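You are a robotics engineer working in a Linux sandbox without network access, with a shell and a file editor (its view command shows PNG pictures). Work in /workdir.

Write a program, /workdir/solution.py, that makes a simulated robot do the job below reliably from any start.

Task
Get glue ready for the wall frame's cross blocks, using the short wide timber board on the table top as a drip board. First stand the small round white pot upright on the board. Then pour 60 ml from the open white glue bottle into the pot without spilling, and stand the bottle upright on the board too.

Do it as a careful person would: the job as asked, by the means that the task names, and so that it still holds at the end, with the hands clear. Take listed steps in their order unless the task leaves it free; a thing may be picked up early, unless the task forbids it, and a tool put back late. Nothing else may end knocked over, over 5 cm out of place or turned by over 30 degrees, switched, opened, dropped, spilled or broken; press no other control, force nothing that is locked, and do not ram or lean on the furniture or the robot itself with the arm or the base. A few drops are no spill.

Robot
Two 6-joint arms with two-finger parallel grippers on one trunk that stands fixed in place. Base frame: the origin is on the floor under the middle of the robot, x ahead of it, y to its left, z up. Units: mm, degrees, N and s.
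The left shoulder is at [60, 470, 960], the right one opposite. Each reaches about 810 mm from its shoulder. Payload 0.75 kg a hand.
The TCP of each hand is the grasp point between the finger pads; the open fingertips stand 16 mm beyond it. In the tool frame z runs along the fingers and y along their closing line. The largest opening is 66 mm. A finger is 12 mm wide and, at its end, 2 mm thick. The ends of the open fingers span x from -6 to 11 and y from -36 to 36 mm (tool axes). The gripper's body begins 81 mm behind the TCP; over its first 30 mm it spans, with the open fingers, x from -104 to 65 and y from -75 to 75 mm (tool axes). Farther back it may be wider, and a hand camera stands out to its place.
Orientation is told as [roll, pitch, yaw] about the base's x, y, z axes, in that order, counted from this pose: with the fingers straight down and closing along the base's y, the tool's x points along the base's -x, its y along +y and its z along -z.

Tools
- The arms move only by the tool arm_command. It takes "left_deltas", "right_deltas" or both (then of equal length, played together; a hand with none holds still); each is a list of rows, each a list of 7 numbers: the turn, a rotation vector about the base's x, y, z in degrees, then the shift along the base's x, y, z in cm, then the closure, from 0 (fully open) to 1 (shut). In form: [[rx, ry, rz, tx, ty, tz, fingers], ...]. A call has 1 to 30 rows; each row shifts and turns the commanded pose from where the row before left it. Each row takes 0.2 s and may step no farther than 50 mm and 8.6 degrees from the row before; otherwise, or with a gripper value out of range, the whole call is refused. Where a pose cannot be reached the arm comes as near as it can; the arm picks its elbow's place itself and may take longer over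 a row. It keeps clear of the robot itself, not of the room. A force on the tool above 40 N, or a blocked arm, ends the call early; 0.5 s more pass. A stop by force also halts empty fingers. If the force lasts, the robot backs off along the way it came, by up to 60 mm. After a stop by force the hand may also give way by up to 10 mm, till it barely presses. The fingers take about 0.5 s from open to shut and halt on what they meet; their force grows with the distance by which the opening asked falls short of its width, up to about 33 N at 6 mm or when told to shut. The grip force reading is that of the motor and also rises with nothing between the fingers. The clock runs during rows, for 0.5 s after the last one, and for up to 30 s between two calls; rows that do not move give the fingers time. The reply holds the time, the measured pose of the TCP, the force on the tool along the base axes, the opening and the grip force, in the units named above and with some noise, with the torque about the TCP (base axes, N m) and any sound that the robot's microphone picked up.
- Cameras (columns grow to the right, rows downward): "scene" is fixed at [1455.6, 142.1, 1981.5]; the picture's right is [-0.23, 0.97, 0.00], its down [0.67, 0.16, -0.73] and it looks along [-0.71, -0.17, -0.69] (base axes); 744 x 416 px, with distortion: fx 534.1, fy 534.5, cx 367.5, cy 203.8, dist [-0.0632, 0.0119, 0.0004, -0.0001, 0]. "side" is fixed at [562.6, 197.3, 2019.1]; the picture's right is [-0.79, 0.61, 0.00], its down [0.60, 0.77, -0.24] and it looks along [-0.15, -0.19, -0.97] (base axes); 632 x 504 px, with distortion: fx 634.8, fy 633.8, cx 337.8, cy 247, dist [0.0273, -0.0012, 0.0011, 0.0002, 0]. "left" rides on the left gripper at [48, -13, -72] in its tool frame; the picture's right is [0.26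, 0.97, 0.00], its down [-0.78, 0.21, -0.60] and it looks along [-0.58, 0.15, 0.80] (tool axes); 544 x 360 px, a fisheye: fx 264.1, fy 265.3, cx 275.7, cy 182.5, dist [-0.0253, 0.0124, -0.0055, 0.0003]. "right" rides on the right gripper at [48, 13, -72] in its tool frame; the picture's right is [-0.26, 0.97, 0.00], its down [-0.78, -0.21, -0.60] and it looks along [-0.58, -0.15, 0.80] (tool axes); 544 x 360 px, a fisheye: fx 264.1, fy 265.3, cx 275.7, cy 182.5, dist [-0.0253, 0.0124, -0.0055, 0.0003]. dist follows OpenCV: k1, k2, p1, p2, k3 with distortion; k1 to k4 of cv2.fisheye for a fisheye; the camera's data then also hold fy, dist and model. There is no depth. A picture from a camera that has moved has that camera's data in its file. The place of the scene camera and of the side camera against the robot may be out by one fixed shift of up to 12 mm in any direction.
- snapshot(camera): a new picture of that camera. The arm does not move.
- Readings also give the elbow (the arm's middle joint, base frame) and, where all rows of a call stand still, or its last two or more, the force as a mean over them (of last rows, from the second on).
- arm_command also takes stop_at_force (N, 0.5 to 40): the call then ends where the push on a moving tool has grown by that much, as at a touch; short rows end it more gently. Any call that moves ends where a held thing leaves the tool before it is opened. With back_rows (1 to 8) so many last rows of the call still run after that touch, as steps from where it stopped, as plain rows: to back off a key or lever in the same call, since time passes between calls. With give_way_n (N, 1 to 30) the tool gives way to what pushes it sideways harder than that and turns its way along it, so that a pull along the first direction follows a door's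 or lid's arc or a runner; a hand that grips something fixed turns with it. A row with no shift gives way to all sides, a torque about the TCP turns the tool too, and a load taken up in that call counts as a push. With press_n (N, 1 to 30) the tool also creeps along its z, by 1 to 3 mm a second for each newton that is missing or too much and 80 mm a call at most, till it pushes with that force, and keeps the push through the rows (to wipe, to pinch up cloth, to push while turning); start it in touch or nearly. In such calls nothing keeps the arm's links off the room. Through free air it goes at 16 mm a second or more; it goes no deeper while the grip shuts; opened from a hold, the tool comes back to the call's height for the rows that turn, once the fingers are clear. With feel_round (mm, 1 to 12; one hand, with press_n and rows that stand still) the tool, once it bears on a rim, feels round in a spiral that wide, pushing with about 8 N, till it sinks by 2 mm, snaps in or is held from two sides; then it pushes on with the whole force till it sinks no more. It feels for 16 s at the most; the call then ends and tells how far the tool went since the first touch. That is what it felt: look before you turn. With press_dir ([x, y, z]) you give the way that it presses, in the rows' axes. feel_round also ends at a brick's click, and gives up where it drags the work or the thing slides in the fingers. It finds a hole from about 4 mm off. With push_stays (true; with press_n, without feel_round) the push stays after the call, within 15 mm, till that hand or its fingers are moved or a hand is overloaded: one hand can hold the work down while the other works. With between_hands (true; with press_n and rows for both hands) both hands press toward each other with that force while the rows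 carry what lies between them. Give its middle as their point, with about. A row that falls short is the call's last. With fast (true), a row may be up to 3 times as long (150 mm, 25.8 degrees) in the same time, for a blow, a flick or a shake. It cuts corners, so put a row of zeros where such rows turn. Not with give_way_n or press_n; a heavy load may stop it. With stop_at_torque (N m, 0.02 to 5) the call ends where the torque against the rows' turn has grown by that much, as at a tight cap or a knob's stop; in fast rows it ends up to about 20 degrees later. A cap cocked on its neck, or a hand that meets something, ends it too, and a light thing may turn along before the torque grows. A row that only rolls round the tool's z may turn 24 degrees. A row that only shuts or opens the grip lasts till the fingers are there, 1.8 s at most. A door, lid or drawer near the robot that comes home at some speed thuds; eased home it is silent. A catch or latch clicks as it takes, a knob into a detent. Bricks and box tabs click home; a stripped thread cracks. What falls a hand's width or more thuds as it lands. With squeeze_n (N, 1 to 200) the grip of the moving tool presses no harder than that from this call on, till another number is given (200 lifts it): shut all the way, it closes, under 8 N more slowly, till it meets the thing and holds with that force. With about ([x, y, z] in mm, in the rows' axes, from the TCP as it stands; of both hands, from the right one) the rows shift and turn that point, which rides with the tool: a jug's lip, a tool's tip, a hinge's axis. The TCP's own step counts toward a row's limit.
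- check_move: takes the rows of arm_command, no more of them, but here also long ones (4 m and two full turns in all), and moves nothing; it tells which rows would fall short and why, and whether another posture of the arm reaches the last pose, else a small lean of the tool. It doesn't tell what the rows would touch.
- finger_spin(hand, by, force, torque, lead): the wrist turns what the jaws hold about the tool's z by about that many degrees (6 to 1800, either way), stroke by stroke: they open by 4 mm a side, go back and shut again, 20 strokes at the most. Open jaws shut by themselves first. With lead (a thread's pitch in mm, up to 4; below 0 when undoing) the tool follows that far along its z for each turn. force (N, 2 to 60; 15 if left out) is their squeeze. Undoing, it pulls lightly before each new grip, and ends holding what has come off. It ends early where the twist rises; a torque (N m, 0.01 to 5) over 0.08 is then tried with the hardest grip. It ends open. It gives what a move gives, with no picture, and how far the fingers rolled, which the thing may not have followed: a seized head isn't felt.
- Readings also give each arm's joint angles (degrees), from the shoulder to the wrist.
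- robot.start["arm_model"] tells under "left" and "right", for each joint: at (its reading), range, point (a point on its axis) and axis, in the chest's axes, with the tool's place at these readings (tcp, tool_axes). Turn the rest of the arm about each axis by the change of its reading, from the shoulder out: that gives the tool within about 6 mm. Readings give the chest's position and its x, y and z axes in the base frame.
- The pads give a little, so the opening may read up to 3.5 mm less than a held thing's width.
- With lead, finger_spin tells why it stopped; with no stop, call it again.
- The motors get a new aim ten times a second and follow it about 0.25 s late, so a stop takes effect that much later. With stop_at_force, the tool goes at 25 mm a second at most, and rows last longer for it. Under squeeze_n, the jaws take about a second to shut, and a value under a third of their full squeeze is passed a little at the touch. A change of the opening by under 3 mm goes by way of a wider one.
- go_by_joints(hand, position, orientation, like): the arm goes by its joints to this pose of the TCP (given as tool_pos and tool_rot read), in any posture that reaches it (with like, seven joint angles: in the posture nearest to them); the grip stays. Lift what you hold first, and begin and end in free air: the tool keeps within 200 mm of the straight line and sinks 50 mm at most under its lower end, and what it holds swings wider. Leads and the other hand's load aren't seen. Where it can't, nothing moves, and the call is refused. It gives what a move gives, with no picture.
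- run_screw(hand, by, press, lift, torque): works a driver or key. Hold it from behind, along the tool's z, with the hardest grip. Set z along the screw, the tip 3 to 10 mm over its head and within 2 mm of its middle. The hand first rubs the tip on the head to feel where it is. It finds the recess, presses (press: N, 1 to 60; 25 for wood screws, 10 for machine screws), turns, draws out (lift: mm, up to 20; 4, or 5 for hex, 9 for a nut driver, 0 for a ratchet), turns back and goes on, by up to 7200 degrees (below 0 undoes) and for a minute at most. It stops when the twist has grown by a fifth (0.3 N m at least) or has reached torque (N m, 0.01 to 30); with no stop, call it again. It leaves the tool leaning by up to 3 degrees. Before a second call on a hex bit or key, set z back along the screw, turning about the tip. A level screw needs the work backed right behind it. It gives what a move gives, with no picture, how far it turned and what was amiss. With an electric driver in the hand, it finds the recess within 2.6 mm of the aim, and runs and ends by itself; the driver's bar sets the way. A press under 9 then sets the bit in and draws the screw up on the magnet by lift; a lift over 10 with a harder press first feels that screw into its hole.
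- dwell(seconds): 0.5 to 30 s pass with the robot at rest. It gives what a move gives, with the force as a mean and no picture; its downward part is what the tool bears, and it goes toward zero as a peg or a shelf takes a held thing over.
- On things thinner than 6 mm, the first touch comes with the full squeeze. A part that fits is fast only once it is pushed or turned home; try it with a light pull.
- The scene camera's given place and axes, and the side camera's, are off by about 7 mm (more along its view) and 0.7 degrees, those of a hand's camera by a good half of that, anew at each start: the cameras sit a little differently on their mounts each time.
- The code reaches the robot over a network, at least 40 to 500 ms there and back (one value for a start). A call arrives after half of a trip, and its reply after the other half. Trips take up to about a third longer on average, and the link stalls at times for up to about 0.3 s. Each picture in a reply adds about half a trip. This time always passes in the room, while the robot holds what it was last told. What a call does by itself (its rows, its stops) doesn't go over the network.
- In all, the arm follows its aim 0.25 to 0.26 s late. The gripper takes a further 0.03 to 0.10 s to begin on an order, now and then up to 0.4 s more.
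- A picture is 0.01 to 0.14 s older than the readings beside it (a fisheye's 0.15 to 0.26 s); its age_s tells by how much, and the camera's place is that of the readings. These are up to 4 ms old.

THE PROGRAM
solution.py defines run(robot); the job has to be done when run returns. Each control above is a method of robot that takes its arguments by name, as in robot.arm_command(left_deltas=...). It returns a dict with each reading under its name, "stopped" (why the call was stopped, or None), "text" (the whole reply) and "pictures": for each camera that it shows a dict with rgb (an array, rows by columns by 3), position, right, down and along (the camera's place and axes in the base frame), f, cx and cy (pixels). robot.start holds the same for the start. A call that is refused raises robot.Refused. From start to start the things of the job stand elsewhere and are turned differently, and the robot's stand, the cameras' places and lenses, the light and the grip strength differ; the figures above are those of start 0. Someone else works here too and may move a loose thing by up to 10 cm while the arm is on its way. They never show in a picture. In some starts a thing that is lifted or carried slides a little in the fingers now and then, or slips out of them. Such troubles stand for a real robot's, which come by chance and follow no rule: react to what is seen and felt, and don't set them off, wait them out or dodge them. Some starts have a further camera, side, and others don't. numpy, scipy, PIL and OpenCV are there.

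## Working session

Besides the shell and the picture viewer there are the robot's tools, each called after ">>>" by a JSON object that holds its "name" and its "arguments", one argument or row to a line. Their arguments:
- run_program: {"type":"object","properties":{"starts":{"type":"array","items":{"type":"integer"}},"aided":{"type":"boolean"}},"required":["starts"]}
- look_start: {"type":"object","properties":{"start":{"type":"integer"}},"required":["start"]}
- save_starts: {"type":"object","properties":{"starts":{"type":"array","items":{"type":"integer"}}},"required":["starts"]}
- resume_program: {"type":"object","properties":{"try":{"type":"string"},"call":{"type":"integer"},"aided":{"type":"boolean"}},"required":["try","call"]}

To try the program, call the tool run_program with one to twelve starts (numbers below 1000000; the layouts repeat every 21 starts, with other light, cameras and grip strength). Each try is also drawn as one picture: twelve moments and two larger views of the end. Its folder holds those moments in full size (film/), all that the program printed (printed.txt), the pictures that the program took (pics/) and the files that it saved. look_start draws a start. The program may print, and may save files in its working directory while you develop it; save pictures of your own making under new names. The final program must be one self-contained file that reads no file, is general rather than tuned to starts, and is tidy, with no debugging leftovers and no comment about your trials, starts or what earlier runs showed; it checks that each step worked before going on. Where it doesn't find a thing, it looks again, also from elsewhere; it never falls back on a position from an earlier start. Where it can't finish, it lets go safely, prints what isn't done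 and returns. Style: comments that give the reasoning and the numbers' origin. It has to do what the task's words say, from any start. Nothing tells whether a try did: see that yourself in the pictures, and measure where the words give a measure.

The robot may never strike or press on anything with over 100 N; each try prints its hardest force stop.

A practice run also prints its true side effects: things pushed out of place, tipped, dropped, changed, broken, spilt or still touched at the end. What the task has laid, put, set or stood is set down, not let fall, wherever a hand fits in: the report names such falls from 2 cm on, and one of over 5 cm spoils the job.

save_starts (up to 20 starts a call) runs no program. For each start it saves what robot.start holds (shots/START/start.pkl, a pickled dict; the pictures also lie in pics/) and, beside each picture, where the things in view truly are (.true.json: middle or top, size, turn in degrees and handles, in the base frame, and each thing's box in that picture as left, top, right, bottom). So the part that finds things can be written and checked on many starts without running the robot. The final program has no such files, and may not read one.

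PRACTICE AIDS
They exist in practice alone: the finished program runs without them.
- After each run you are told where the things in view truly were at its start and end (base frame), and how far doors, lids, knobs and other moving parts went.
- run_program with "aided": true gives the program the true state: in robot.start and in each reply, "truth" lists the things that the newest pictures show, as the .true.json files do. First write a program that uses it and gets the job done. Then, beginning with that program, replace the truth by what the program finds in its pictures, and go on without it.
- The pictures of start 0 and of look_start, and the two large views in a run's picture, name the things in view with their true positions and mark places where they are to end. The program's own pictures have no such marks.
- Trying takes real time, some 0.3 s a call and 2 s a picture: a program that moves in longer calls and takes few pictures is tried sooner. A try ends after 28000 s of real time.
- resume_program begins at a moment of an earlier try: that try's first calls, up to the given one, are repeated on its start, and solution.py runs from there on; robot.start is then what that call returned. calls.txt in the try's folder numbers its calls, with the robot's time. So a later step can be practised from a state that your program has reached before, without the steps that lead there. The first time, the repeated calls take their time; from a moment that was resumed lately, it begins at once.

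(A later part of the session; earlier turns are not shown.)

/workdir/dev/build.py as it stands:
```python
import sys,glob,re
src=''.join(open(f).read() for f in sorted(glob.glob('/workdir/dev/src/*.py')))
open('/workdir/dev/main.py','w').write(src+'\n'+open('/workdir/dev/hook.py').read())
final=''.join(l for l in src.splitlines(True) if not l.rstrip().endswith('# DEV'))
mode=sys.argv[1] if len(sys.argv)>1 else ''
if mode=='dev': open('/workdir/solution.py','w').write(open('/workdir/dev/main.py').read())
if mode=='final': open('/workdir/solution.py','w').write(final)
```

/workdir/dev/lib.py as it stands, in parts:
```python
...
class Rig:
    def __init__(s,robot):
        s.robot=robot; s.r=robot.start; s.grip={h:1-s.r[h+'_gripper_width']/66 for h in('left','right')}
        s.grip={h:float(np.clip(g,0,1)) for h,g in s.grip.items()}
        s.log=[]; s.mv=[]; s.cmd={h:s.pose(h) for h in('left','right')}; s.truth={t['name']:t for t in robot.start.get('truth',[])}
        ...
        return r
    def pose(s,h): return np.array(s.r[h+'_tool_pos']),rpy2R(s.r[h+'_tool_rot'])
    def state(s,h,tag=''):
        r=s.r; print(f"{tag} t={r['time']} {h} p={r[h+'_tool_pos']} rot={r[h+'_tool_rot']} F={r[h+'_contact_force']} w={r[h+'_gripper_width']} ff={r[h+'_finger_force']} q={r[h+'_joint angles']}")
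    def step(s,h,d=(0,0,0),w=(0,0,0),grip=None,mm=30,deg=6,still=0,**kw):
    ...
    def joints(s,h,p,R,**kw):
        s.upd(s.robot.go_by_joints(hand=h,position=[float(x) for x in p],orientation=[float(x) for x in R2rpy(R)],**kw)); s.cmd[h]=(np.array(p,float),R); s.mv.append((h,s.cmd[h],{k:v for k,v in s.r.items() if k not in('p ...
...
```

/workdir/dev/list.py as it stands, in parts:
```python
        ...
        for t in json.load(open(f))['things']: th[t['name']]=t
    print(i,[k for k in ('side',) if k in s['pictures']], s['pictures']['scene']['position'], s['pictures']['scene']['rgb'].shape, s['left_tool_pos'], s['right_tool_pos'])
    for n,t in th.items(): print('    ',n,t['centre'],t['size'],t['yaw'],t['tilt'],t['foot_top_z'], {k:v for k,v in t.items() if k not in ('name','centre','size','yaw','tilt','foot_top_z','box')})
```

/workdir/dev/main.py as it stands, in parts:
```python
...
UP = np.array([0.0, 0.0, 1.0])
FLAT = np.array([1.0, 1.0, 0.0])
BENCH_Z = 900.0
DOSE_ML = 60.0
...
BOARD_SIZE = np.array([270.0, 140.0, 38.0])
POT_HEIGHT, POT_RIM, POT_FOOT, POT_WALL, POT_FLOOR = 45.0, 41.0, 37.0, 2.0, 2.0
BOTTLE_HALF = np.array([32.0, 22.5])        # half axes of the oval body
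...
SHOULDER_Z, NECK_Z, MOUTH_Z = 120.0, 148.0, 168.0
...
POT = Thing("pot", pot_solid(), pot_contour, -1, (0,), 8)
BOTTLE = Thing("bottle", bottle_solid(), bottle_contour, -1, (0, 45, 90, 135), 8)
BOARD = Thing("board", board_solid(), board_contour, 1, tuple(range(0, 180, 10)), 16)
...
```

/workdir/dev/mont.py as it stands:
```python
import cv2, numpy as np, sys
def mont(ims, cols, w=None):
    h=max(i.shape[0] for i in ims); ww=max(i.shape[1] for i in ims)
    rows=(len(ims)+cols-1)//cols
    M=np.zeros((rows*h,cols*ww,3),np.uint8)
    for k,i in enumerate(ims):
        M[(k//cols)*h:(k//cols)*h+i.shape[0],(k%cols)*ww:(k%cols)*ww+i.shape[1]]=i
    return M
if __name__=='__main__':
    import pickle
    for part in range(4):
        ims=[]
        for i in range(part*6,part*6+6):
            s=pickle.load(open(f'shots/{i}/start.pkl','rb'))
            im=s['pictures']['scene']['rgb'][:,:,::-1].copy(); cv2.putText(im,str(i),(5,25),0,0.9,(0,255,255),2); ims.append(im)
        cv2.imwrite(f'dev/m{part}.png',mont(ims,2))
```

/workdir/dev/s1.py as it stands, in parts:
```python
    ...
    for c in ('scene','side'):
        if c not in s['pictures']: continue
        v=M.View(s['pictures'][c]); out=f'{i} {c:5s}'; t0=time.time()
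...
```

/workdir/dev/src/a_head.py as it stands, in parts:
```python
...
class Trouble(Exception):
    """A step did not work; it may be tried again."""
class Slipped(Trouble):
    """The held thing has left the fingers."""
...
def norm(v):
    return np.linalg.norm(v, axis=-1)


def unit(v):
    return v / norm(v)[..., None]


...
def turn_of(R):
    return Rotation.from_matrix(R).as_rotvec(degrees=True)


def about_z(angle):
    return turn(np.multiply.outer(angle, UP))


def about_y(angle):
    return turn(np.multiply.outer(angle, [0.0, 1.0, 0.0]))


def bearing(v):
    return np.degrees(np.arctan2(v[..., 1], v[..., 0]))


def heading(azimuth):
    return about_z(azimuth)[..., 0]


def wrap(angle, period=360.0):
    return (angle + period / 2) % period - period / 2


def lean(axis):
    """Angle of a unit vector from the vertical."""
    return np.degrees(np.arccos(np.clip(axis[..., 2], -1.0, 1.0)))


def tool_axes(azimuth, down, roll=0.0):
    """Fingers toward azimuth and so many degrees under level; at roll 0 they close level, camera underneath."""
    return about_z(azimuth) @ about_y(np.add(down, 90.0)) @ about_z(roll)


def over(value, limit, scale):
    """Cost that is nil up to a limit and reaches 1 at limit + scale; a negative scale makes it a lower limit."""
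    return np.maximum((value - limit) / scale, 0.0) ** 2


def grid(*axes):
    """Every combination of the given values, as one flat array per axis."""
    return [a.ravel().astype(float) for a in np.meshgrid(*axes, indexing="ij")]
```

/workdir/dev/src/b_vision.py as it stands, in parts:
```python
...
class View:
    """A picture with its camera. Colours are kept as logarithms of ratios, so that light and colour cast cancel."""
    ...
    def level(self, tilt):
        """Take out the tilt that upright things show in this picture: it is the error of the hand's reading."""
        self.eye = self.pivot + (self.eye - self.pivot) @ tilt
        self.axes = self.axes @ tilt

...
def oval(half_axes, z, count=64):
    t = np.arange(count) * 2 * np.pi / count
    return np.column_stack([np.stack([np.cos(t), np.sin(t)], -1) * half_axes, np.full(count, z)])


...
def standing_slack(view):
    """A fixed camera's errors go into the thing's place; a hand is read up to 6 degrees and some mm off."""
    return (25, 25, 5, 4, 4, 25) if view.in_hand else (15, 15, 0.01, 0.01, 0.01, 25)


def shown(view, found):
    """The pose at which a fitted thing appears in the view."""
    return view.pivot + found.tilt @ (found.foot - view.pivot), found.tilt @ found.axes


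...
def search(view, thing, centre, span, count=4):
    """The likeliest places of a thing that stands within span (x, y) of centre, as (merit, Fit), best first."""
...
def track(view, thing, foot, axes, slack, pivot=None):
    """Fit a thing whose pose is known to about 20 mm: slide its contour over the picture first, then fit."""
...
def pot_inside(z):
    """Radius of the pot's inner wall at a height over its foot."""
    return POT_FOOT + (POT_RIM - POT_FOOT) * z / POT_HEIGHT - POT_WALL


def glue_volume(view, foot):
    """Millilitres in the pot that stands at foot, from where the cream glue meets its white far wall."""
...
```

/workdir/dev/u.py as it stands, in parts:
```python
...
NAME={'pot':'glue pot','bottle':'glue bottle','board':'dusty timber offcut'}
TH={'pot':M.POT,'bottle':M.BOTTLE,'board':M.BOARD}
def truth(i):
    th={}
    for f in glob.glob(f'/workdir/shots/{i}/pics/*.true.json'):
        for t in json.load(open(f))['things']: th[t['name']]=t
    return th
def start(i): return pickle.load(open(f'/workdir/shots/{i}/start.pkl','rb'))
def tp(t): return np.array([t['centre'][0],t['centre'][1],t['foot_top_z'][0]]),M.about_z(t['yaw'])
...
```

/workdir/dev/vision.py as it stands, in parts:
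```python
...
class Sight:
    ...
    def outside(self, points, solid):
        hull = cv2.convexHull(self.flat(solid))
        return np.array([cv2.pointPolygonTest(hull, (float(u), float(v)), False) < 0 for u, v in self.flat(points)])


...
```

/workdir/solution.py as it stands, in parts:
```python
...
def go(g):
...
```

```bash
cd /workdir/dev/src
cat > c_arm.py <<'E'
# ---------------------------------------------------------------- the arms

# From the robot's arm model. Joints here are: azimuth, lean of the upper arm, bend of the elbow (0 is straight),
# and the wrist's swivel, bend and roll.
UPPER_ARM, FOREARM, WRIST_TO_TCP, ELBOW_OFFSET = 305.7, 300.0, 200.0, 11.25
FULL_OPENING = 66.0
# A joint that reverses stays put until its command has crossed a band of friction. These widths are a little under
# those measured, so that making up for them does not overshoot.
FRICTION_BAND = np.array([0.4, 1.8, 0.8, 0.4, 0.3, 0.4])


class Arm:
    """One arm and its gripper, moved along straight lines with the joints' friction made up for."""

    def __init__(self, robot, side):
        self.robot, self.side = robot, side
        self.inward = 1 if side == "right" else -1      # the way to turn toward the robot's middle
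        self.shoulder = np.array(robot.start["chest position"]) + [60.0, -470.0 * self.inward, 0.0]
        self.read(robot.start)
        self.command = self.joints.copy()
        self.in_band = np.zeros(6)      # where each command lies in its friction band, from -1 to 1
        self.closure = 0.0
        self.held = None                # (thing, its foot and its axes in the tool's frame)

    # Kinematics. All of these take stacks of poses as well.

    def pose_at(self, q):
        upper, fore = np.radians(q[..., 1]), np.radians(q[..., 1] + q[..., 2])
        out = UPPER_ARM * np.sin(upper) + FOREARM * np.sin(fore)
        up = UPPER_ARM * np.cos(upper) + FOREARM * np.cos(fore)
        R = about_z(q[..., 0]) @ about_y(q[..., 1] + q[..., 2]) @ about_z(q[..., 3]) @ about_y(q[..., 4]) @ about_z(q[..., 5])
        return self.shoulder + heading(q[..., 0]) * out[..., None] + UP * up[..., None] + WRIST_TO_TCP * R[..., 2], R

    def wrist(self, p, R):
        return p - WRIST_TO_TCP * R[..., 2] - self.shoulder

    def arm_joints(self, p, R):
        w = self.wrist(p, R)
        bend = np.arccos(np.clip((norm(w)**2 - UPPER_ARM**2 - FOREARM**2) / (2 * UPPER_ARM * FOREARM), -1.0, 1.0))
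        sag = np.arctan2(FOREARM * np.sin(bend), UPPER_ARM + FOREARM * np.cos(bend))
        return np.stack([bearing(w), lean(unit(w)) - np.degrees(sag), np.degrees(bend)], -1)

    def solve(self, p, R, swivel):
        """The joints for a pose. Of the wrist's two postures, the one whose swivel is nearer to the given one."""
        q = self.arm_joints(p, R)
        M = np.swapaxes(about_z(q[..., 0]) @ about_y(q[..., 1] + q[..., 2]), -1, -2) @ R
        way = np.where(np.abs(wrap(bearing(M[..., 2]) - swivel)) <= 90, 1.0, -1.0)[..., None]
        wrist = [bearing(way * M[..., 2]), way[..., 0] * lean(M[..., 2]), bearing(way * M[..., 2, :] * [-1, 1, 0])]
        return np.concatenate([q, np.stack(wrist, -1)], -1)

    def radial(self, p):
        return bearing(p - self.shoulder)

    def strain(self, p, R, swivel):
        """Cost of a pose for the arm; about 1 is still harmless."""
        q, stretch = self.solve(p, R, swivel), norm(self.wrist(p, R))
        # Near the full 606 mm the joints' friction reads as a great force on the tool and stops the arm.
        return (over(stretch, 550, 15) + over(stretch, 590, 2) + over(stretch, 260, -30) + over(q[..., 1], 72, 4)
                + over(np.abs(q[..., 3]), 150, 10) + over(np.abs(q[..., 4]), 90, 8) + over(np.abs(q[..., 5]), 160, 5))

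    # Readings and commands.

    def read(self, reply):
        self.p = np.array(reply[self.side + "_tool_pos"])
        told = Rotation.from_euler("xyz", reply[self.side + "_tool_rot"], degrees=True).as_matrix()
        self.R = told @ np.diag([-1.0, 1.0, -1.0])
        self.width = reply[self.side + "_gripper_width"]
        # The pose is told more finely than the joints are.
        self.joints = self.solve(self.p, self.R, self.inward * reply[self.side + "_joint angles"][4])

    def play(self, commands):
        """Run through a list of joint commands, a row each. Tells whether the arm got to the end without a stop."""
        p, R = self.pose_at(np.vstack([self.command, commands]))
        rows = []
        for shift, rotvec in zip(np.diff(p, axis=0), turn_of(R[1:] @ np.swapaxes(R[:-1], 1, 2))):
            parts = max(1, math.ceil(norm(shift) / 48), math.ceil(norm(rotvec) / 8.4))      # a row's limits
            rows += [[*map(float, rotvec / parts), *map(float, shift / 10 / parts), self.closure]] * parts
        before, lag = self.joints, self.command - self.joints
        self.command = np.array(commands[-1])
        for first in range(0, len(rows), 30):
            reply = self.robot.arm_command(**{self.side + "_deltas": rows[first:first + 30]})
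            self.read(reply)
            if reply["stopped"]:
                note("STOP", self.side, reply["stopped"], self.p, reply[self.side + "_contact_force"], self.joints)  # DEV
                self.command, self.in_band = self.joints.copy(), np.zeros(6)        # a stop drops the old command
                break
        else:
            self.in_band = np.clip(self.in_band + 2 * (self.command - self.joints - lag) / FRICTION_BAND, -1, 1)
            if len(commands) > 1:
                before = before + (commands[-2] - commands[0]) * 0
        trace("play", self.side, before, self.joints, self.command, self.in_band, reply)  # DEV
        if self.held and self.width < (1.0 if self.held[0] is POT else 30.0):
            name, self.held = self.held[0].name, None
            raise Slipped(f"the {name} slipped out of the fingers")
        return not reply["stopped"]

    def with_friction(self, path):
        """Commands that make the joints follow a path: each joint that reverses is led across its band."""
        commands, in_band, last = [], self.in_band, self.joints
        for q in path:
            # Crossing takes four times the wanted move, so that a tiny move cannot throw a joint far.
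            in_band, last = np.clip(in_band + 8 * (q - last) / FRICTION_BAND, -1, 1), q
            commands.append(self.command + q - self.joints + (in_band - self.in_band) * FRICTION_BAND / 2)
        return np.array(commands)

    def path_to(self, p, R, swivel, speed):
        """The TCP on a straight line, easing in and out, while the wrist's joints turn evenly.

        Evenly turning joints pass the stretched wrist, where a steadily turning tool would spin them.
        """
        goal = self.solve(p, R, swivel)
        rows = max(norm(p - self.p) / (0.2 * speed), np.abs(goal - self.joints).max() / (0.07 * speed))
        t = np.linspace(0, 1, math.ceil(rows) + 2)[1:, None]
        share = (t + t * t * (3 - 2 * t)) / 2
        path = self.joints + share * (goal - self.joints)
        for _ in range(10):
            path[:, :3] += 0.6 * (self.arm_joints(self.p + share * (p - self.p), self.pose_at(path)[1]) - path[:, :3])
        return path

    def move(self, p, R, swivel=None, speed=90.0, within=8.0):
        """Go to a pose at about speed (mm/s), and correct until the reading is within so many mm of it."""
        if norm(self.wrist(p, R)) > 598:
            raise Trouble(f"the {self.side} arm cannot reach the place")
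        swivel = self.joints[3] if swivel is None else swivel
        stops = 0
        for _ in range(5):
            if not self.play(self.with_friction(self.path_to(p, R, swivel, speed))):
                stops, speed = stops + 1, speed * 0.6       # friction alone can cause a stop, but seldom three
                if stops == 3:
                    raise Trouble(f"something stops the {self.side} arm")
            elif norm(p - self.p) < within and norm(turn_of(R @ self.R.T)) < within / 2:
                return
        note("miss", self.side, p - self.p, turn_of(R @ self.R.T))  # DEV
        if norm(p - self.p) > within + 10:
            raise Trouble(f"the {self.side} arm does not get to its place")

    def shift(self, by, **options):
        self.move(self.p + by, self.R, **options)

    def roll(self, angle, per_row):
        """Turn the last joint alone, so that the others stay where friction holds them."""
        steps = np.linspace(0, angle, math.ceil(abs(angle) / per_row) + 1)[1:]
        return self.play(self.with_friction(self.joints + np.outer(steps, np.eye(6)[5])))

    def open_to(self, width):
        """Set the fingers and give them time to get there."""
        self.closure, self.held = 1 - width / FULL_OPENING, None
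        self.play([self.command] * 3)

    def touch_down(self, gap):
        """Lower the held thing, which hangs about gap over its support, until the hand stops sinking."""
        expected, R = self.p[2] - gap, self.R
        self.move(self.p - UP * max(gap - 20, 4), R, speed=50)
        line, stalled, free_lag = self.p.copy(), 0, self.command - self.joints
        while stalled < 2:
            z = self.p[2]
            if z < expected - 25:
                raise Trouble("there is nothing under the thing to stand it on")
            line[2] = z - 5
            if not self.play(self.with_friction([self.solve(line, R, self.joints[3])])):
                break
            stalled = stalled + 1 if z - self.p[2] < 1.5 else 0
            if z - self.p[2] > 3.5:
                free_lag = self.command - self.joints
            note("sink", round(self.p[2] - expected, 1), self.command - self.joints)  # DEV
        # Take back the push that has built up, or the hand would drop as it lets go.
        self.play([self.joints + free_lag])
        return self.p[2] - expected

    def view(self):
        picture = self.robot.snapshot(camera=self.side)["pictures"][self.side]
        return View(picture, self.p)

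    def carried(self):
        """The pose of the held thing."""
        _, foot, axes = self.held
        return self.p + self.R @ foot, self.R @ axes


E
cat > d_plan.py <<'E'
# ---------------------------------------------------------------- planning

# The gripper's body as given, and the wrist behind it, as points in the tool's frame.
HAND = np.vstack([np.stack(grid(np.linspace(-104, 65, 7), np.linspace(-75, 75, 7), (-81, -111)), -1),
                  oval(45.0, -160.0, 8), oval(45.0, -200.0, 8)])
RIM_GRIP_Z = POT_HEIGHT - 9         # the pads are wholly under the rim, the fingertips well over the floor
BODY_GRIP_Z = 96.0                  # high on the bottle's straight part: the hand's body then clears bench and board
# Wrist postures. The bottle's arm keeps its wrist hinged sideways, which leaves the last joint room to pour.
HINGED_DOWN, HINGED_SIDEWAYS = 0.0, 70.0


def crowding(p, R, places):
    """Cost of the hand's body coming within 20 mm of the bench or of the boxes round the things at places."""
    points = p[..., None, :] + HAND @ np.swapaxes(R, -1, -2)
    gap = points[..., 2] - BENCH_Z
    for thing, foot, axes in places:
        gap = np.minimum(gap, np.max(np.abs((points - foot) @ axes) - thing.solid.max(0), -1))
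    return over(gap.min(-1), 20, -6)


def board_margin(board, points):
    """How far inside the board's edges the points lie."""
    foot, axes = board
    return np.min(BOARD_SIZE[:2] / 2 - np.abs((points - foot) @ axes)[..., :2], -1)


def board_spots(board, radius, pitch):
    """Places on the board for a foot of that radius, and what it costs to be near an edge there."""
    foot, axes = board
    spots = foot + np.stack(grid(np.arange(-105, 106, pitch), np.arange(-30, 31, pitch), [BOARD_SIZE[2]]), -1) @ axes.T
    spare = board_margin(board, spots) - radius
    keep = spare >= 7       # things are set down to within about that much
    return spots[keep], over(spare[keep], 33, -10) + over(spare[keep], 14, -4)


def choose_pot_spot(board, pot_arm, bottle_arm):
    """A place that both arms reach and that leaves room for the bottle. The limits are their easy level reaches."""
    spots, cost = board_spots(board, POT_FOOT, 7.5)
    others, other_cost = board_spots(board, BOTTLE_HALF.mean(), 7.5)
    cost += over(norm((spots - pot_arm.shoulder) * FLAT), 680, 22) + over(norm((spots - bottle_arm.shoulder) * FLAT), 700, 22)
    other_cost += over(norm((others - bottle_arm.shoulder) * FLAT), 715, 22)
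    cost += np.min(other_cost + over(norm(spots[:, None] - others), 125, -18), 1)
    return spots[np.argmin(cost + norm(spots - board[0]) / 1000)]


def rim_grip(foot, azimuth, down, side):
    """The pose that pinches the pot's wall on its left (side 1) or right (-1), one finger inside and one outside."""
    radius = pot_inside(RIM_GRIP_Z) + POT_WALL / 2
    # A flat finger crosses the rim well behind its tip; moving it forward centres what lies inside.
    forward = np.asarray(np.maximum(55.0 - down, 0) / 5)[..., None]
    p = foot + UP * RIM_GRIP_Z + heading(azimuth + 90 * side) * radius + heading(azimuth) * forward
    return p, tool_axes(azimuth, down)


def plan_pot(arm, foot, spot, places):
    """Azimuths for picking the pot up and for standing it on spot, with the one pitch and side that suit both."""
    best = []
    turns = np.arange(-40.0, 41, 5)
    for down, side in itertools.product(range(25, 61, 5), (-1, 1)):
        ends = []
        for at in (foot, spot):
            pose = rim_grip(at, arm.radial(at) + turns, down, side)
            cost = arm.strain(*pose, HINGED_DOWN) + crowding(*pose, places) + (turns / 40)**2
            ends.append((cost.min(), arm.radial(at) + turns[cost.argmin()]))
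        best.append((ends[0][0] + ends[1][0] + over(down, 55, -20), ends[0][1], ends[1][1], down, side))
    note("plan pot", np.array(min(best)))  # DEV
    return min(best)[1:]


def pour_pose(rim, mouth, axis, azimuth, down, roll):
    """The tool's pose at a roll, for a bottle whose mouth and axis are given in the tool's frame.

    Drips fall straight down and a full stream lands 20 mm ahead, so the mouth stays 10 mm short of the middle
    of the rim. It comes down as the bottle tips, at the rate that a pure roll gives, to 36 mm over the rim.
    """
    R = tool_axes(azimuth, down, roll)
    along = R @ axis
    height = 36 + 1.15 * np.maximum(93 - lean(along), 0)
    return rim - 10 * unit(along * FLAT) + UP * height[..., None] - R @ mouth, R


def plan_pour(arm, pot_foot, grip_down, places):
    """Cost, azimuth and pitch of the tool for pouring. The tool points left of the pot and tips to its right."""
    axis = tool_axes(0.0, grip_down)[2]
    turns, down = grid(np.arange(15, 51, 5), np.arange(5, 31, 5))
    azimuth, cost = arm.radial(pot_foot) + turns, ((down - grip_down) / 15)**2 + ((turns - 28) / 20)**2
    for roll in (70.0, 100.0):
        pose = pour_pose(pot_foot + UP * POT_HEIGHT, axis * (MOUTH_Z - BODY_GRIP_Z), axis, azimuth, down, roll)
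        cost += (arm.strain(*pose, HINGED_SIDEWAYS) + crowding(*pose, places)) / 2
    cost += over(np.abs(arm.solve(*pose, HINGED_SIDEWAYS)[:, 4]), 18, -6)
    return cost.min(), azimuth[cost.argmin()], down[cost.argmin()]


def plan_bottle_spot(arm, board, pot_foot, grip_down, places):
    """Cost, place and the tool's azimuth for standing the bottle on the board."""
    spots, spot_cost = board_spots(board, BOTTLE_HALF.mean(), 7.5)
    spot_cost += over(norm((spots - pot_foot) * FLAT), 125, -18) + over(norm((spots - pot_foot) * FLAT), 92, -3)
    best = []
    for turned in range(-30, 31, 10):
        azimuth = arm.radial(spots) + turned
        pose = spots + UP * BODY_GRIP_Z, tool_axes(azimuth, grip_down)
        cost = spot_cost + arm.strain(*pose, HINGED_SIDEWAYS) + crowding(*pose, places) + ((turned - 20) / 40)**2
        best.append((cost.min(), cost.argmin(), azimuth[cost.argmin()]))
    cost, index, azimuth = min(best)
    return cost, spots[index], azimuth


def plan_bottle_grip(arm, bottle, board, pot_foot, places):
    """Azimuth and pitch for gripping the bottle across its narrow way, with a view to pouring and standing it."""
    foot, axes = bottle
    end, skew = grid((0, 180), np.arange(-35, 36, 5))
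    azimuth, best = bearing(axes[:, 0]) + end + skew, []
    for down in (5.0, 10.0, 15.0, 20.0, 25.0):
        p, R = foot + UP * BODY_GRIP_Z, tool_axes(azimuth, down)
        # Skewed by 35 degrees the bottle is 52 mm wide, which still leaves 7 mm beside each finger.
        cost = (skew / 18)**2 + over(down, 20, -12) + over(down, 20, 8)
        for back in (0, 55, 110):
            pose = p - heading(azimuth) * back, R
            cost += (arm.strain(*pose, HINGED_SIDEWAYS) + crowding(*pose, places)
                     + over(np.abs(arm.solve(*pose, HINGED_SIDEWAYS)[:, 4]), 14, -8)) / 2
        later = plan_pour(arm, pot_foot, down, places)[0] + plan_bottle_spot(arm, board, pot_foot, down, places)[0]
        best.append((cost.min() + later, azimuth[cost.argmin()], down))
    note("plan bottle", np.array(min(best)))  # DEV
    return min(best)[1:]


def plan_overlook(arm, target, out, up):
    """A pose, rolled over so that the camera is on top, that looks down on target from out mm away and up mm higher.

    The tool points inward of the target: that gives the wrist room for the half turn and leaves room for the other hand.
    """
    turns, = grid(np.arange(10, 46, 5))
    azimuth = arm.radial(target) + arm.inward * turns
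    # The camera looks 37 degrees off the fingers; the target is put a little over the fingertips, between them.
    R = tool_axes(azimuth, np.degrees(np.arctan2(up, out)) - 32, 180.0)
    p = target - heading(azimuth) * out + UP * up - R @ [48.0, 0.0, -72.0]
    best = np.argmin(arm.strain(p, R, 60.0 * arm.inward) + ((turns - 25) / 15)**2)
    return p[best], R[best], 60.0 * arm.inward


E
cd /workdir
cat > dev/hook.py <<'E'

# ---- development only
import pickle as _pk, sys as _sys
np.set_printoptions(precision=1, suppress=True, linewidth=200)
_LOG = dict(shots=[], trace=[], truth={}, time=0.0)
def note(*a):
    print(f"[{_LOG['time']:.0f}]", *[round(float(x), 2) if isinstance(x, (float, np.floating)) else x for x in a])
    _LOG['trace'].append(('note', len(_LOG['shots']), a))
def trace(*a):
    _LOG['trace'].append(tuple({k: v for k, v in x.items() if k not in ('pictures', 'text', 'truth')} if isinstance(x, dict) else x for x in a))
def true(thing):
    t = _LOG['truth'].get({'pot': 'glue pot', 'bottle': 'glue bottle', 'board': 'dusty timber offcut'}[thing.name])
    if not t: return np.zeros(3), 0.0, 0.0
    return np.array([*t['centre'][:2], t['foot_top_z'][0]]), t['yaw'], t['tilt']
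def judge(tag, thing, view, f):
    p, yaw, tilt = true(thing)
    _LOG['trace'].append(('fit', len(_LOG['shots']) - 1, tag, thing.name, view.pivot, view.eye, view.axes, tuple(f)))
    note(tag, thing.name, '#%d' % (len(_LOG['shots']) - 1), 'q', f.quality, 'err', f.foot - p, 'yaw', '' if thing is POT else wrap(bearing(f.axes[:, 0]) - yaw, 180.), 'tilt', turn_of(f.tilt)[:2])
class _Proxy:
    def __init__(s, robot):
        s.r = robot; s.start = robot.start; s.Refused = robot.Refused; s.take(robot.start); s.last = robot.start
    def take(s, r):
        for t in r.get('truth', []): _LOG['truth'][t['name']] = t
        if 'time' in r: _LOG['time'] = r['time']; s.last = r
        for c, p in r.get('pictures', {}).items():
            q = dict(p); q['rgb'] = cv2.imencode('.png', p['rgb'])[1]
            _LOG['shots'].append(dict(cam=c, pic=q, truth=dict(_LOG['truth']), r={k: v for k, v in s.last.items() if k not in ('pictures', 'text', 'truth', 'arm_model')}))
        extra = [l for l in r.get('text', '').split('\n') if not l.startswith(('left', 'right', 'chest', 'time', 'stop')) and l] if 'time' in r else []
        if extra: note('TEXT', extra)
        return r
    def __getattr__(s, name):
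        return lambda **kw: s.take(getattr(s.r, name)(**kw))
if 'run' in globals():
    _run = run
    def run(robot):
        try: _run(_Proxy(robot))
        finally: _pk.dump(_LOG, open('log.pkl', 'wb'))
E
python3 dev/build.py
cat > dev/p1.py <<'E'
from u import *
M.note=lambda *a:None
class Rb: pass
for i in range(21):
    r=Rb(); r.start=start(i); th=truth(i); L,R=M.Arm(r,'left'),M.Arm(r,'right')
    if i==0:
        print(L.joints,L.pose_at(L.joints)[0]-L.p,R.joints,R.pose_at(R.joints)[0]-R.p, np.abs(R.pose_at(R.joints)[1]-R.R).max())
    t0=time.time()
    P={n:tp(th[NAME[n]]) for n in TH}; pl=lambda *ns:[(TH[n],*P[n]) for n in ns]
    spot=M.choose_pot_spot(P['board'],R,L)
    a1,a2,dn,sd=M.plan_pot(R,P['pot'][0],spot,pl('board','bottle'))
    st=lambda A,p,R_:'%3.0f'%M.norm(A.wrist(p,R_))
    o=f"{i:2d} pot m{M.board_margin(P['board'],spot):.0f} dn{dn} s{sd:2d} {st(R,*M.rim_grip(P['pot'][0],a1,dn,sd))} {st(R,*M.rim_grip(spot,a2,dn,sd))}"
    P['pot']=(spot,np.eye(3)); ob=pl('board','pot')
    az,gd=M.plan_bottle_grip(L,P['bottle'],P['board'],spot,ob)
    g=(P['bottle'][0]+M.UP*96,M.tool_axes(az,gd)); pre=(g[0]-M.heading(az)*110,g[1])
    o+=f" | grip dn{gd:2.0f} off{M.wrap(az-L.radial(g[0])):4.0f} skew{M.wrap(az-th['glue bottle']['yaw'],180):4.0f} {st(L,*g)} {st(L,*pre)} w{L.solve(*g,70)[3:].round()} {L.solve(*pre,70)[3:5].round()} c{M.crowding(*g,ob):.1f}"
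    c,paz,pd=M.plan_pour(L,spot,gd,ob); ax=M.tool_axes(0.,gd)[2]; pp=M.pour_pose(spot+M.UP*45,ax*72,ax,paz,pd,100.)
    o+=f" | pour c{c:.1f} dn{pd:2.0f} off{paz-L.radial(spot):3.0f} {st(L,*pp)} w{L.solve(*pp,70)[3:].round()}"
    c,bs,baz=M.plan_bottle_spot(L,P['board'],spot,gd,ob); pp=(bs+M.UP*96,M.tool_axes(baz,gd))
    o+=f" | set c{c:.1f} m{M.board_margin(P['board'],bs):.0f} sep{M.norm(bs-spot):.0f} {st(L,*pp)} w{L.solve(*pp,70)[3:5].round()}"
    p,Rw,sw=M.plan_overlook(R,spot,140,200); o+=f" | watch {st(R,p,Rw)} {R.solve(p,Rw,sw)[3:].round()}"
    print(o,f'{time.time()-t0:.1f}')
E
python3 dev/p1.py
```

```text
[-59.6  22.8  45.7  -0.  112.1 -59.5] [ 0. -0.  0.] [-40.1  -2.6  77.3   0.  107.  -40.1] [-0.  0.  0.] 2.220446049250313e-16
 0 pot m52 dn30 s-1 411 566 | grip dn20 off -51 skew   0 419 401 w[ 99. -65. -63.] [106. -77.] c0.0 | pour c0.1 dn25 off 30 448 w[81. 28.  6.] | set c0.2 m62 sep128 514 w[78. 26.] | watch 524 [ 66.  39. 103.] 0.5
 1 pot m60 dn55 s-1 493 536 | grip dn20 off -71 skew  15 511 526 w[109. -84. -70.] [113. -96.] c0.0 | pour c0.1 dn25 off 30 516 w[67. 31. 22.] | set c4.4 m55 sep100 570 w[-0. 15.] | watch 427 [78. 40. 86.] 0.3
 2 pot m70 dn45 s-1 481 555 | grip dn20 off -65 skew   0 499 502 w[107. -78. -70.] [111. -89.] c0.0 | pour c0.1 dn25 off 30 512 w[68. 30. 21.] | set c0.0 m60 sep128 422 w[98. 28.] | watch 479 [73. 39. 94.] 0.3
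 3 pot m60 dn55 s-1 409 487 | grip dn10 off  -0 skew   0 408 301 w[  1. -28.  -1.] [  1. -38.] c0.0 | pour c0.1 dn15 off 30 523 w[90. 31.  1.] | set c3.7 m48 sep109 563 w[ 88. -13.] | watch 384 [80. 42. 81.] 0.4
 4 pot m60 dn30 s-1 393 554 | grip dn20 off  30 skew   0 449 377 w[  94.   39. -112.] [94. 49.] c0.0 | pour c0.1 dn25 off 30 468 w[77. 29. 10.] | set c0.2 m62 sep143 535 w[71. 27.] | watch 512 [ 68.  39. 100.] 0.3
 5 pot m70 dn30 s-1 559 526 | grip dn20 off -60 skew   0 500 493 w[105. -73. -71.] [109. -85.] c0.0 | pour c0.1 dn25 off 30 517 w[66. 31. 23.] | set c0.0 m63 sep128 429 w[97. 27.] | watch 482 [72. 39. 94.] 0.4
 6 pot m53 dn55 s-1 395 348 | grip dn 5 off  -5 skew   0 458 350 w[ 15. -30. -12.] [ 15. -43.] c0.0 | pour c0.5 dn10 off 25 559 w[92. 25.  3.] | set c15.2 m40 sep99 589 w[0. 0.] | watch 271 [76. 56. 79.] 0.5
 7 pot m68 dn55 s-1 408 502 | grip dn10 off -42 skew   0 438 395 w[ 81. -60. -55.] [ 88. -71.] c0.0 | pour c0.1 dn15 off 30 542 w[84. 31.  8.] | set c0.8 m55 sep121 557 w[ 0. -2.] | watch 397 [80. 41. 82.] 0.4
 8 pot m70 dn55 s-1 519 545 | grip dn15 off -64 skew  10 525 525 w[102. -79. -71.] [106. -90.] c0.0 | pour c0.2 dn20 off 25 553 w[65. 26. 28.] | set c0.1 m60 sep120 469 w[104.  28.] | watch 436 [77. 39. 87.] 0.3
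 9 pot m52 dn50 s-1 527 551 | grip dn 5 off  45 skew   0 470 431 w[ 101.   64. -124.] [95. 76.] c0.0 | pour c1.0 dn10 off 25 566 w[88. 25.  7.] | set c30.5 m40 sep91 595 w[-0.  3.] | watch 462 [75. 39. 91.] 0.4
10 pot m60 dn30 s-1 419 560 | grip dn20 off  52 skew   0 500 474 w[  78.   65. -106.] [75. 75.] c0.0 | pour c0.1 dn25 off 30 525 w[65. 31. 25.] | set c1.7 m55 sep115 562 w[ 0. 13.] | watch 518 [ 67.  39. 102.] 0.3
11 pot m70 dn40 s-1 484 550 | grip dn20 off -25 skew   0 330 261 w[ 72. -39. -51.] [ 83. -52.] c0.0 | pour c0.1 dn25 off 30 511 w[68. 30. 21.] | set c0.0 m62 sep128 437 w[95. 27.] | watch 482 [72. 39. 94.] 0.3
12 pot m60 dn35 s-1 454 559 | grip dn20 off -51 skew   0 539 508 w[105. -64. -81.] [105. -73.] c0.0 | pour c0.1 dn25 off 30 435 w[83. 28.  3.] | set c0.0 m63 sep142 367 w[104.  30.] | watch 506 [69. 39. 99.] 0.4
13 pot m60 dn55 s-1 405 506 | grip dn 5 off -13 skew   0 451 350 w[ 35. -35. -28.] [ 36. -47.] c0.0 | pour c0.2 dn10 off 30 528 w[100.  33.  -8.] | set c5.7 m47 sep106 573 w[ 71. -14.] | watch 400 [80. 41. 83.] 0.3
14 pot m55 dn40 s-1 333 550 | grip dn 5 off  25 skew   0 429 348 w[ 126.   47. -140.] [120.  59.] c0.0 | pour c2.9 dn15 off 25 575 w[69. 26. 27.] | set c4.7 m45 sep98 551 w[108.  29.] | watch 482 [72. 39. 94.] 0.3
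15 pot m53 dn55 s-1 381 509 | grip dn15 off  20 skew   0 376 291 w[ 122.   36. -137.] [116.  47.] c0.0 | pour c0.0 dn15 off 30 550 w[82. 31. 10.] | set c27.1 m40 sep87 594 w[ 0. 16.] | watch 403 [80. 41. 83.] 0.3
16 pot m68 dn40 s-1 403 552 | grip dn20 off  59 skew   0 422 422 w[  77.   73. -119.] [69. 86.] c0.0 | pour c0.1 dn25 off 30 525 w[64. 31. 25.] | set c0.0 m62 sep135 438 w[95. 27.] | watch 486 [71. 39. 95.] 0.3
17 pot m60 dn55 s-1 520 505 | grip dn20 off  24 skew   0 402 324 w[ 104.   35. -121.] [101.  46.] c0.0 | pour c0.1 dn20 off 30 528 w[76. 30. 14.] | set c4.6 m55 sep100 571 w[-0. 15.] | watch 400 [80. 41. 83.] 0.3
18 pot m52 dn55 s-1 382 530 | grip dn10 off -48 skew   0 484 451 w[ 87. -64. -63.] [ 92. -75.] c0.0 | pour c0.1 dn15 off 30 547 w[83. 31.  9.] | set c13.6 m40 sep94 582 w[70. 14.] | watch 422 [78. 40. 85.] 0.3
19 pot m60 dn30 s-1 448 571 | grip dn20 off -22 skew   0 438 353 w[ 78. -30. -64.] [ 75. -40.] c0.0 | pour c0.1 dn25 off 30 528 w[64. 31. 26.] | set c0.0 m63 sep142 447 w[94. 27.] | watch 529 [ 65.  39. 104.] 0.3
20 pot m60 dn30 s-1 448 569 | grip dn20 off -23 skew   0 435 351 w[ 78. -31. -63.] [ 76. -41.] c0.0 | pour c0.1 dn25 off 30 494 w[72. 30. 16.] | set c0.2 m63 sep128 551 w[65. 28.] | watch 526 [ 65.  39. 103.] 0.3
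```

```bash
cd /workdir/dev/src
python3 - <<'E'
s=open('c_arm.py').read()
s=s.replace("""            if len(commands) > 1:
                before = before + (commands[-2] - commands[0]) * 0
""","")
s=s.replace("""        before, lag = self.joints, self.command - self.joints
""","""        lag = self.command - self.joints
        before = self.joints  # DEV
""")
s=s.replace('''    def shift(self, by, **options):''','''    def raised(self, p, R):
        """The point at cruising height over p, drawn in toward the shoulder as far as an easy reach asks."""
        p = p + UP * max(CRUISE_Z - p[2], 0)
        while norm(self.wrist(p, R)) > 550 and norm(self.wrist(p, R) * FLAT) > 50:
            p = p - 5 * unit(self.wrist(p, R) * FLAT)
        return p

    def travel(self, p, R, swivel, within=8.0):
        """Take the empty hand to a pose by way of the cruising height, where it does all its turning."""
        if norm(p - self.p) > 60 or norm(turn_of(R @ self.R.T)) > 30:
            if self.p[2] < CRUISE_Z - 20:
                self.move(self.raised(self.p, self.R), self.R, speed=150, within=30)
            self.move(self.raised(p, R), R, swivel, speed=150, within=30)
        self.move(p, R, swivel, speed=120, within=within)

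    def park(self):
        """Fingers down, in front of the own shoulder and short of the bench."""
        self.travel(self.shoulder + [240.0, 0.0, 210.0], tool_axes(0.0, 90.0), 0.0, within=30)

    def shift(self, by, **options):''')
s=s.replace('''FULL_OPENING = 66.0
''','''FULL_OPENING = 66.0
CRUISE_Z = BENCH_Z + 270        # the gripper's body hangs up to 100 mm under the TCP, and the bottle is 168 tall
''')
open('c_arm.py','w').write(s)
s=open('d_plan.py').read()
s=s.replace("""    height = 36 + 1.15 * np.maximum(93 - lean(along), 0)
""","""    tilt = lean(along)
    foot_clear = MOUTH_Z * along[..., 2] + BOTTLE_HALF[1] * norm(along * FLAT) + 22 - POT_HEIGHT
    height = np.maximum(36 + 1.15 * np.maximum(93 - tilt, 0), foot_clear)
""")
open('d_plan.py','w').write(s)
E
cat > e_job.py <<'E'
# ---------------------------------------------------------------- the job

# Search merit and fit quality: true finds score about 0.3 to 0.5 in both, look-alikes 0.2 at most.
GOOD_MERIT, GOOD_FIT = 0.14, 0.22


class Job:
    def __init__(self, robot):
        self.robot = robot
        self.right, self.left = Arm(robot, "right"), Arm(robot, "left")
        # What to add to a place seen by a fixed camera to get the place that the arms find.
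        self.bias = {camera: np.zeros(3) for camera in ("scene", "side") if camera in robot.start["pictures"]}
        self.at = {}        # the things' poses, by name

    def places(self, *things):
        return [(thing, *self.at[thing.name]) for thing in things if thing.name in self.at]

    def spare(self, thing):
        """How far the thing's whole foot is inside the board's edges."""
        foot, axes = self.at[thing.name]
        return board_margin(self.at["board"], foot + thing.solid[thing.solid[:, 2] == 0] @ axes.T).min()

    # Looking.

    def fixed_views(self):
        return {camera: View(self.robot.snapshot(camera=camera)["pictures"][camera]) for camera in self.bias}

    def sightings(self, view, thing, centre, span):
        """Good finds of a thing on the bench or on the board, best first, leaving out the other things' places."""
        found = search(view, thing, centre * FLAT + UP * BENCH_Z, span)
        if thing is not BOARD and "board" in self.at:
            board = self.at["board"]
            found = [entry for entry in found if board_margin(board, entry[1].foot) < 0]
            if norm((board[0] - centre) * FLAT) < max(span) + 135:
                on_board = search(view, thing, board[0] + UP * BOARD_SIZE[2], (144, 144), count=2)
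                found += [entry for entry in on_board if board_margin(board, entry[1].foot) > -10]
        others = [foot for other, foot, _ in self.places(POT, BOTTLE) if other is not thing and thing is not BOARD]
        found = [entry for entry in found if all(norm((entry[1].foot - foot) * FLAT) > 55 for foot in others)]
        return sorted((entry for entry in found if entry[0] > GOOD_MERIT), key=lambda entry: -entry[0])

    def locate(self, thing, views=None, not_at=None):
        """Find a thing anywhere in reach: with the fixed cameras, again with the arms aside, then with the hands'."""
        def fresh(foot):
            return not_at is None or norm((foot - not_at) * FLAT) > 60

        for again in (False, True):
            if again:
                self.right.park()
                self.left.park()
            found = []
            for camera, view in (views if views and not again else self.fixed_views()).items():
                # The strip of the bench that the arms can reach.
                for merit, f in self.sightings(view, thing, np.array([580.0, 0.0, 0.0]), (288, 624)):
                    found += [(merit, f.foot + self.bias[camera], f.axes)] * fresh(f.foot)
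            if found:
                _, best, axes = max(found, key=lambda entry: entry[0])
                self.at[thing.name] = np.mean([foot for _, foot, _ in found if norm(foot - best) < 45], 0), axes
                note("located", thing.name, self.at[thing.name][0] - true(thing)[0])  # DEV
                return
        for arm, y in ((self.right, -400), (self.right, -150), (self.left, 150), (self.left, 400)):
            centre = np.array([580.0, y, BENCH_Z])
            arm.travel(*plan_overlook(arm, centre, 200, 360), within=30)
            found = [f for _, f in self.sightings(arm.view(), thing, centre, (240, 240)) if fresh(f.foot)]
            arm.park()
            if found:
                self.at[thing.name] = found[0][:2]
                return
        raise Trouble(f"the {thing.name} is nowhere to be seen")

    def inspect(self, arm, thing, target=None):
        """Look down on a thing with a hand's camera, following it if it is no longer where it was."""
        for _ in range(4):
            foot = self.at[thing.name][0]
            aim = foot + UP * thing.solid[:, 2].max() / 2 if target is None else target
            arm.travel(*plan_overlook(arm, aim, 160, 250), within=20)
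            view = arm.view()
            found = self.sightings(view, thing, foot, (144, 144))
            if not found:
                self.locate(thing, not_at=foot)
                continue
            f = found[0][1]
            judge("inspect %.2f" % found[0][0], thing, view, f)  # DEV
            self.at[thing.name] = f.foot, f.axes
            if norm(f.foot - foot) < 60:
                return
        raise Trouble(f"the {thing.name} cannot be made out from close by")

    def follow(self, arm, thing):
        """Look at a thing from where the hand is and correct its pose. Gives the levelled view and the tilt."""
        view = arm.view()
        slack = (15, 15, 5, 4, 4, 6)
        f = track(view, thing, *self.at[thing.name], slack)
        judge("follow", thing, view, f)  # DEV
        if f.quality < GOOD_FIT:
            raise Trouble(f"the {thing.name} is not where it was")
        self.at[thing.name] = f.foot, f.axes
        view.level(f.tilt)
        return view, f.tilt

    def board_in_fixed_views(self):
        """The board as each fixed camera sees it, if it is still near the place where it was."""
        foot, axes = self.at["board"]
        found = {}
        for camera, view in self.fixed_views().items():
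            start = (foot - self.bias[camera]) * FLAT + UP * BENCH_Z
            f = track(view, BOARD, start, axes, standing_slack(view))
            judge(camera, BOARD, view, f)  # DEV
            if f.quality > 0.3:
                found[camera] = f.foot
        return found

    def measure_board(self):
        """Get the board's pose from close by, and with it the fixed cameras' errors."""
        self.inspect(self.right, BOARD, choose_pot_spot(self.at["board"], self.right, self.left))
        for camera, foot in self.board_in_fixed_views().items():
            self.bias[camera] = (self.at["board"][0] - foot) * FLAT

    # The pot.

    def pick_pot(self):
        arm = self.right
        self.inspect(arm, POT)
        spot = choose_pot_spot(self.at["board"], arm, self.left)
        azimuth, _, down, side = plan_pot(arm, self.at["pot"][0], spot, self.places(BOARD, BOTTLE))
        arm.open_to(FULL_OPENING)
        # From here the camera, which sits under the tool, sees the whole pot between the fingers.
        look = self.at["pot"][0] - 70 * heading(azimuth) + 85 * UP
        arm.travel(look, tool_axes(azimuth, max(down, 45)), HINGED_DOWN)
        _, tilt = self.follow(arm, POT)
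        p, R = rim_grip(self.at["pot"][0], azimuth, down, side)
        arm.closure = 1 - 44 / FULL_OPENING
        arm.move(p + 42 * UP, tilt @ R, HINGED_DOWN, within=5)
        view = arm.view(); judge("above", POT, view, track(view, POT, *self.at["pot"], (15, 15, 5, 4, 4, 6)))  # DEV
        arm.move(p, tilt @ R, speed=50, within=4)
        arm.view(); note("at grip", p - arm.p, "pot from tcp", R.T @ (true(POT)[0] - arm.p), "planned", R.T @ (self.at["pot"][0] - p))  # DEV
        arm.open_to(0)
        note("width", arm.width)  # DEV
        if not 1.0 < arm.width < 12.0:
            raise Trouble("the fingers did not close on the pot's wall")
        arm.held = POT, R.T @ (self.at["pot"][0] - arm.p), R.T
        return down, side, tilt

    def stand_pot(self):
        arm = self.right
        down, side, tilt = self.pick_pot()
        top = self.at["board"][0][2] + BOARD_SIZE[2]
        arm.shift(UP * (top + 28 - self.at["pot"][0][2]), speed=60)
        spot = choose_pot_spot(self.at["board"], arm, self.left)
        turns = np.arange(-40.0, 41, 5)
        p, R = rim_grip(spot, arm.radial(spot) + turns, down, side)
        best = np.argmin(arm.strain(p, R, HINGED_DOWN) + crowding(p, R, self.places(BOARD, BOTTLE)) + (turns / 40)**2)
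        swing = about_z(bearing(R[best, :, 2]) - bearing(arm.R[:, 2]))
        arm.move(p[best] + 28 * UP, swing @ arm.R, HINGED_DOWN, within=5)
        self.board_in_fixed_views()
        arm.view(); note("carried", true(POT), spot)  # DEV
        arm.touch_down(28)
        arm.open_to(36)
        arm.shift(45 * UP - 8 * heading(bearing(arm.R[:, 2])), speed=60, within=15)
        self.at["pot"] = spot, np.eye(3)
        arm.open_to(FULL_OPENING)
        self.watch()
        note("pot set", true(POT)[0] - spot, "spare", self.spare(POT))  # DEV

    def watch(self):
        """Hold the right hand's camera over the pot, and measure pot and board from there."""
        arm = self.right
        arm.travel(*plan_overlook(arm, self.at["pot"][0] + 50 * UP, 135, 165))
        view, _ = self.follow(arm, POT)
        f = track(view, BOARD, *self.at["board"], (15, 15, 5, 1, 1, 6))
        judge("watch", BOARD, view, f)  # DEV
        if f.quality > GOOD_FIT:
            self.at["board"] = f.foot, f.axes

    # The bottle.

    def pick_bottle(self):
        arm = self.left
        self.inspect(arm, BOTTLE)
        arm.open_to(FULL_OPENING)
        azimuth, down = plan_bottle_grip(arm, self.at["bottle"], self.at["board"], self.at["pot"][0], self.places(BOARD, POT))
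        R, tilt = tool_axes(azimuth, down), np.eye(3)
        arm.travel(self.at["bottle"][0] + BODY_GRIP_Z * UP - 110 * heading(azimuth), R, HINGED_SIDEWAYS)
        # At 60 mm the fingertips are still short of the bottle.
        for back in (60, -2):
            _, tilt = self.follow(arm, BOTTLE)
            arm.move(self.at["bottle"][0] + BODY_GRIP_Z * UP - back * heading(azimuth), tilt @ R, speed=50, within=4)
        view = arm.view(); judge("between", BOTTLE, view, track(view, BOTTLE, *self.at["bottle"], (15, 15, 5, 4, 4, 6)))  # DEV
        note("bottle from tcp", about_z(azimuth).T @ (true(BOTTLE)[0] - arm.p))  # DEV
        arm.open_to(0)
        note("width", arm.width)  # DEV
        if not 36.0 < arm.width < 58.0:
            raise Trouble("the fingers did not close on the bottle")
        arm.held = BOTTLE, R.T @ (self.at["bottle"][0] - arm.p) * [1, 0, 1], R.T @ about_z(azimuth)
        return down

    def check_hold(self):
        arm = self.left
        view = arm.view()
        f = track(view, BOTTLE, *arm.carried(), (5, 5, 8, 5, 5, 8))
        judge("hold", BOTTLE, view, f)  # DEV
        note("hold", arm.R.T @ (shown(view, f)[0] - arm.p), arm.held[1], arm.R.T @ shown(view, f)[1][:, 2], true(BOTTLE), arm.width)  # DEV

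    def pour(self, grip_down):
        arm = self.left
        pot = self.at["pot"][0]
        self.check_hold()
        arm.shift(UP * (pot[2] + 28 - arm.carried()[0][2]), speed=60)
        self.check_hold()
        _, azimuth, down = plan_pour(arm, pot, grip_down, self.places(BOARD, POT))
        beside = pot + 120 * heading(azimuth + 90) + UP * (BODY_GRIP_Z + 30)
        arm.move(beside, tool_axes(azimuth, down), HINGED_SIDEWAYS)
        self.check_hold()
        _, foot, axes = arm.held
        roll, volume = 55.0, 0.0
        while volume == 0:
            p, R = pour_pose(self.at["pot"][0] + POT_HEIGHT * UP, foot + MOUTH_Z * axes[:, 2], axes[:, 2], azimuth, down, roll)
            arm.move(p, R, speed=50, within=5)
            view, _ = self.follow(self.right, POT)
            f = track(view, BOTTLE, arm.p + arm.R @ foot, arm.R @ axes, (10, 10, 10, 4, 4, 8), pivot=arm.p)
            view.pivot = arm.p
            judge("aim", BOTTLE, view, f)  # DEV
            if f.quality > GOOD_FIT:
                seen_foot, seen_axes = shown(view, f)
                foot, axes = arm.R.T @ (seen_foot - arm.p), arm.R.T @ seen_axes
            volume = glue_volume(view, self.at["pot"][0])
            tilt = lean(arm.R @ axes[:, 2])
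            note("roll", roll, "tilt", tilt, true(BOTTLE)[2], "mouth", arm.p + arm.R @ (foot + MOUTH_Z * axes[:, 2]) - self.at["pot"][0], "ml", volume)  # DEV
            roll += 7.0 if tilt < 70 else 3.5
            if tilt > 125:
                raise Trouble("no glue comes out")
        for _ in range(40):
            self.robot.dwell(seconds=1.2)
            view, _ = self.follow(self.right, POT)
            last, volume = volume, glue_volume(view, self.at["pot"][0])
            note("ml", volume, "w2", arm.joints[5], true(BOTTLE)[2])  # DEV
            if volume > DOSE_ML - 1.5:
                break
            if volume - last < 0.5 * (DOSE_ML - volume):
                arm.roll(np.clip((DOSE_ML - volume) / 14, 0.4, 2.5), 1.0)
        arm.roll(-22, 6.0)
        self.robot.dwell(seconds=2.0)
        view, _ = self.follow(self.right, POT)
        note("final ml", glue_volume(view, self.at["pot"][0]))  # DEV
        p, R = pour_pose(self.at["pot"][0] + POT_HEIGHT * UP, foot + MOUTH_Z * axes[:, 2], axes[:, 2], azimuth, down, 50.0)
        arm.move(p + 10 * UP, R, speed=50, within=12)
        arm.move(beside, tool_axes(azimuth, down), speed=60, within=12)

    def stand_bottle(self, down):
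        arm = self.left
        self.check_hold()
        _, spot, azimuth = plan_bottle_spot(arm, self.at["board"], self.at["pot"][0], down, self.places(BOARD, POT))
        R = tool_axes(azimuth, down)
        high = UP * (POT_HEIGHT + 20)
        arm.shift(UP * (spot[2] + high[2] - arm.carried()[0][2]), within=12)
        arm.move(spot + high - R @ arm.held[1], R, HINGED_SIDEWAYS, speed=70, within=5)
        self.right.view(); note("carried", true(BOTTLE), spot)  # DEV
        arm.touch_down(high[2])
        self.check_hold()
        arm.open_to(FULL_OPENING)
        self.at["bottle"] = spot, about_z(azimuth)
        arm.shift(-70 * heading(azimuth) + 10 * UP, speed=50, within=15)
        self.follow(arm, BOTTLE)
        note("bottle set", true(BOTTLE)[0] - spot, "spare", self.spare(BOTTLE))  # DEV


def run(robot):
    job = Job(robot)
    views = {camera: View(robot.start["pictures"][camera]) for camera in job.bias}
    for thing in (BOARD, POT, BOTTLE):
        job.locate(thing, views)
    job.left.park()
    job.measure_board()
    job.stand_pot()
    down = job.pick_bottle()
    job.pour(down)
    job.stand_bottle(down)
    job.left.park()
    job.right.park()
E
cd /workdir; python3 dev/build.py dev; python3 -c "import solution"
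```

```text
(no output)
```

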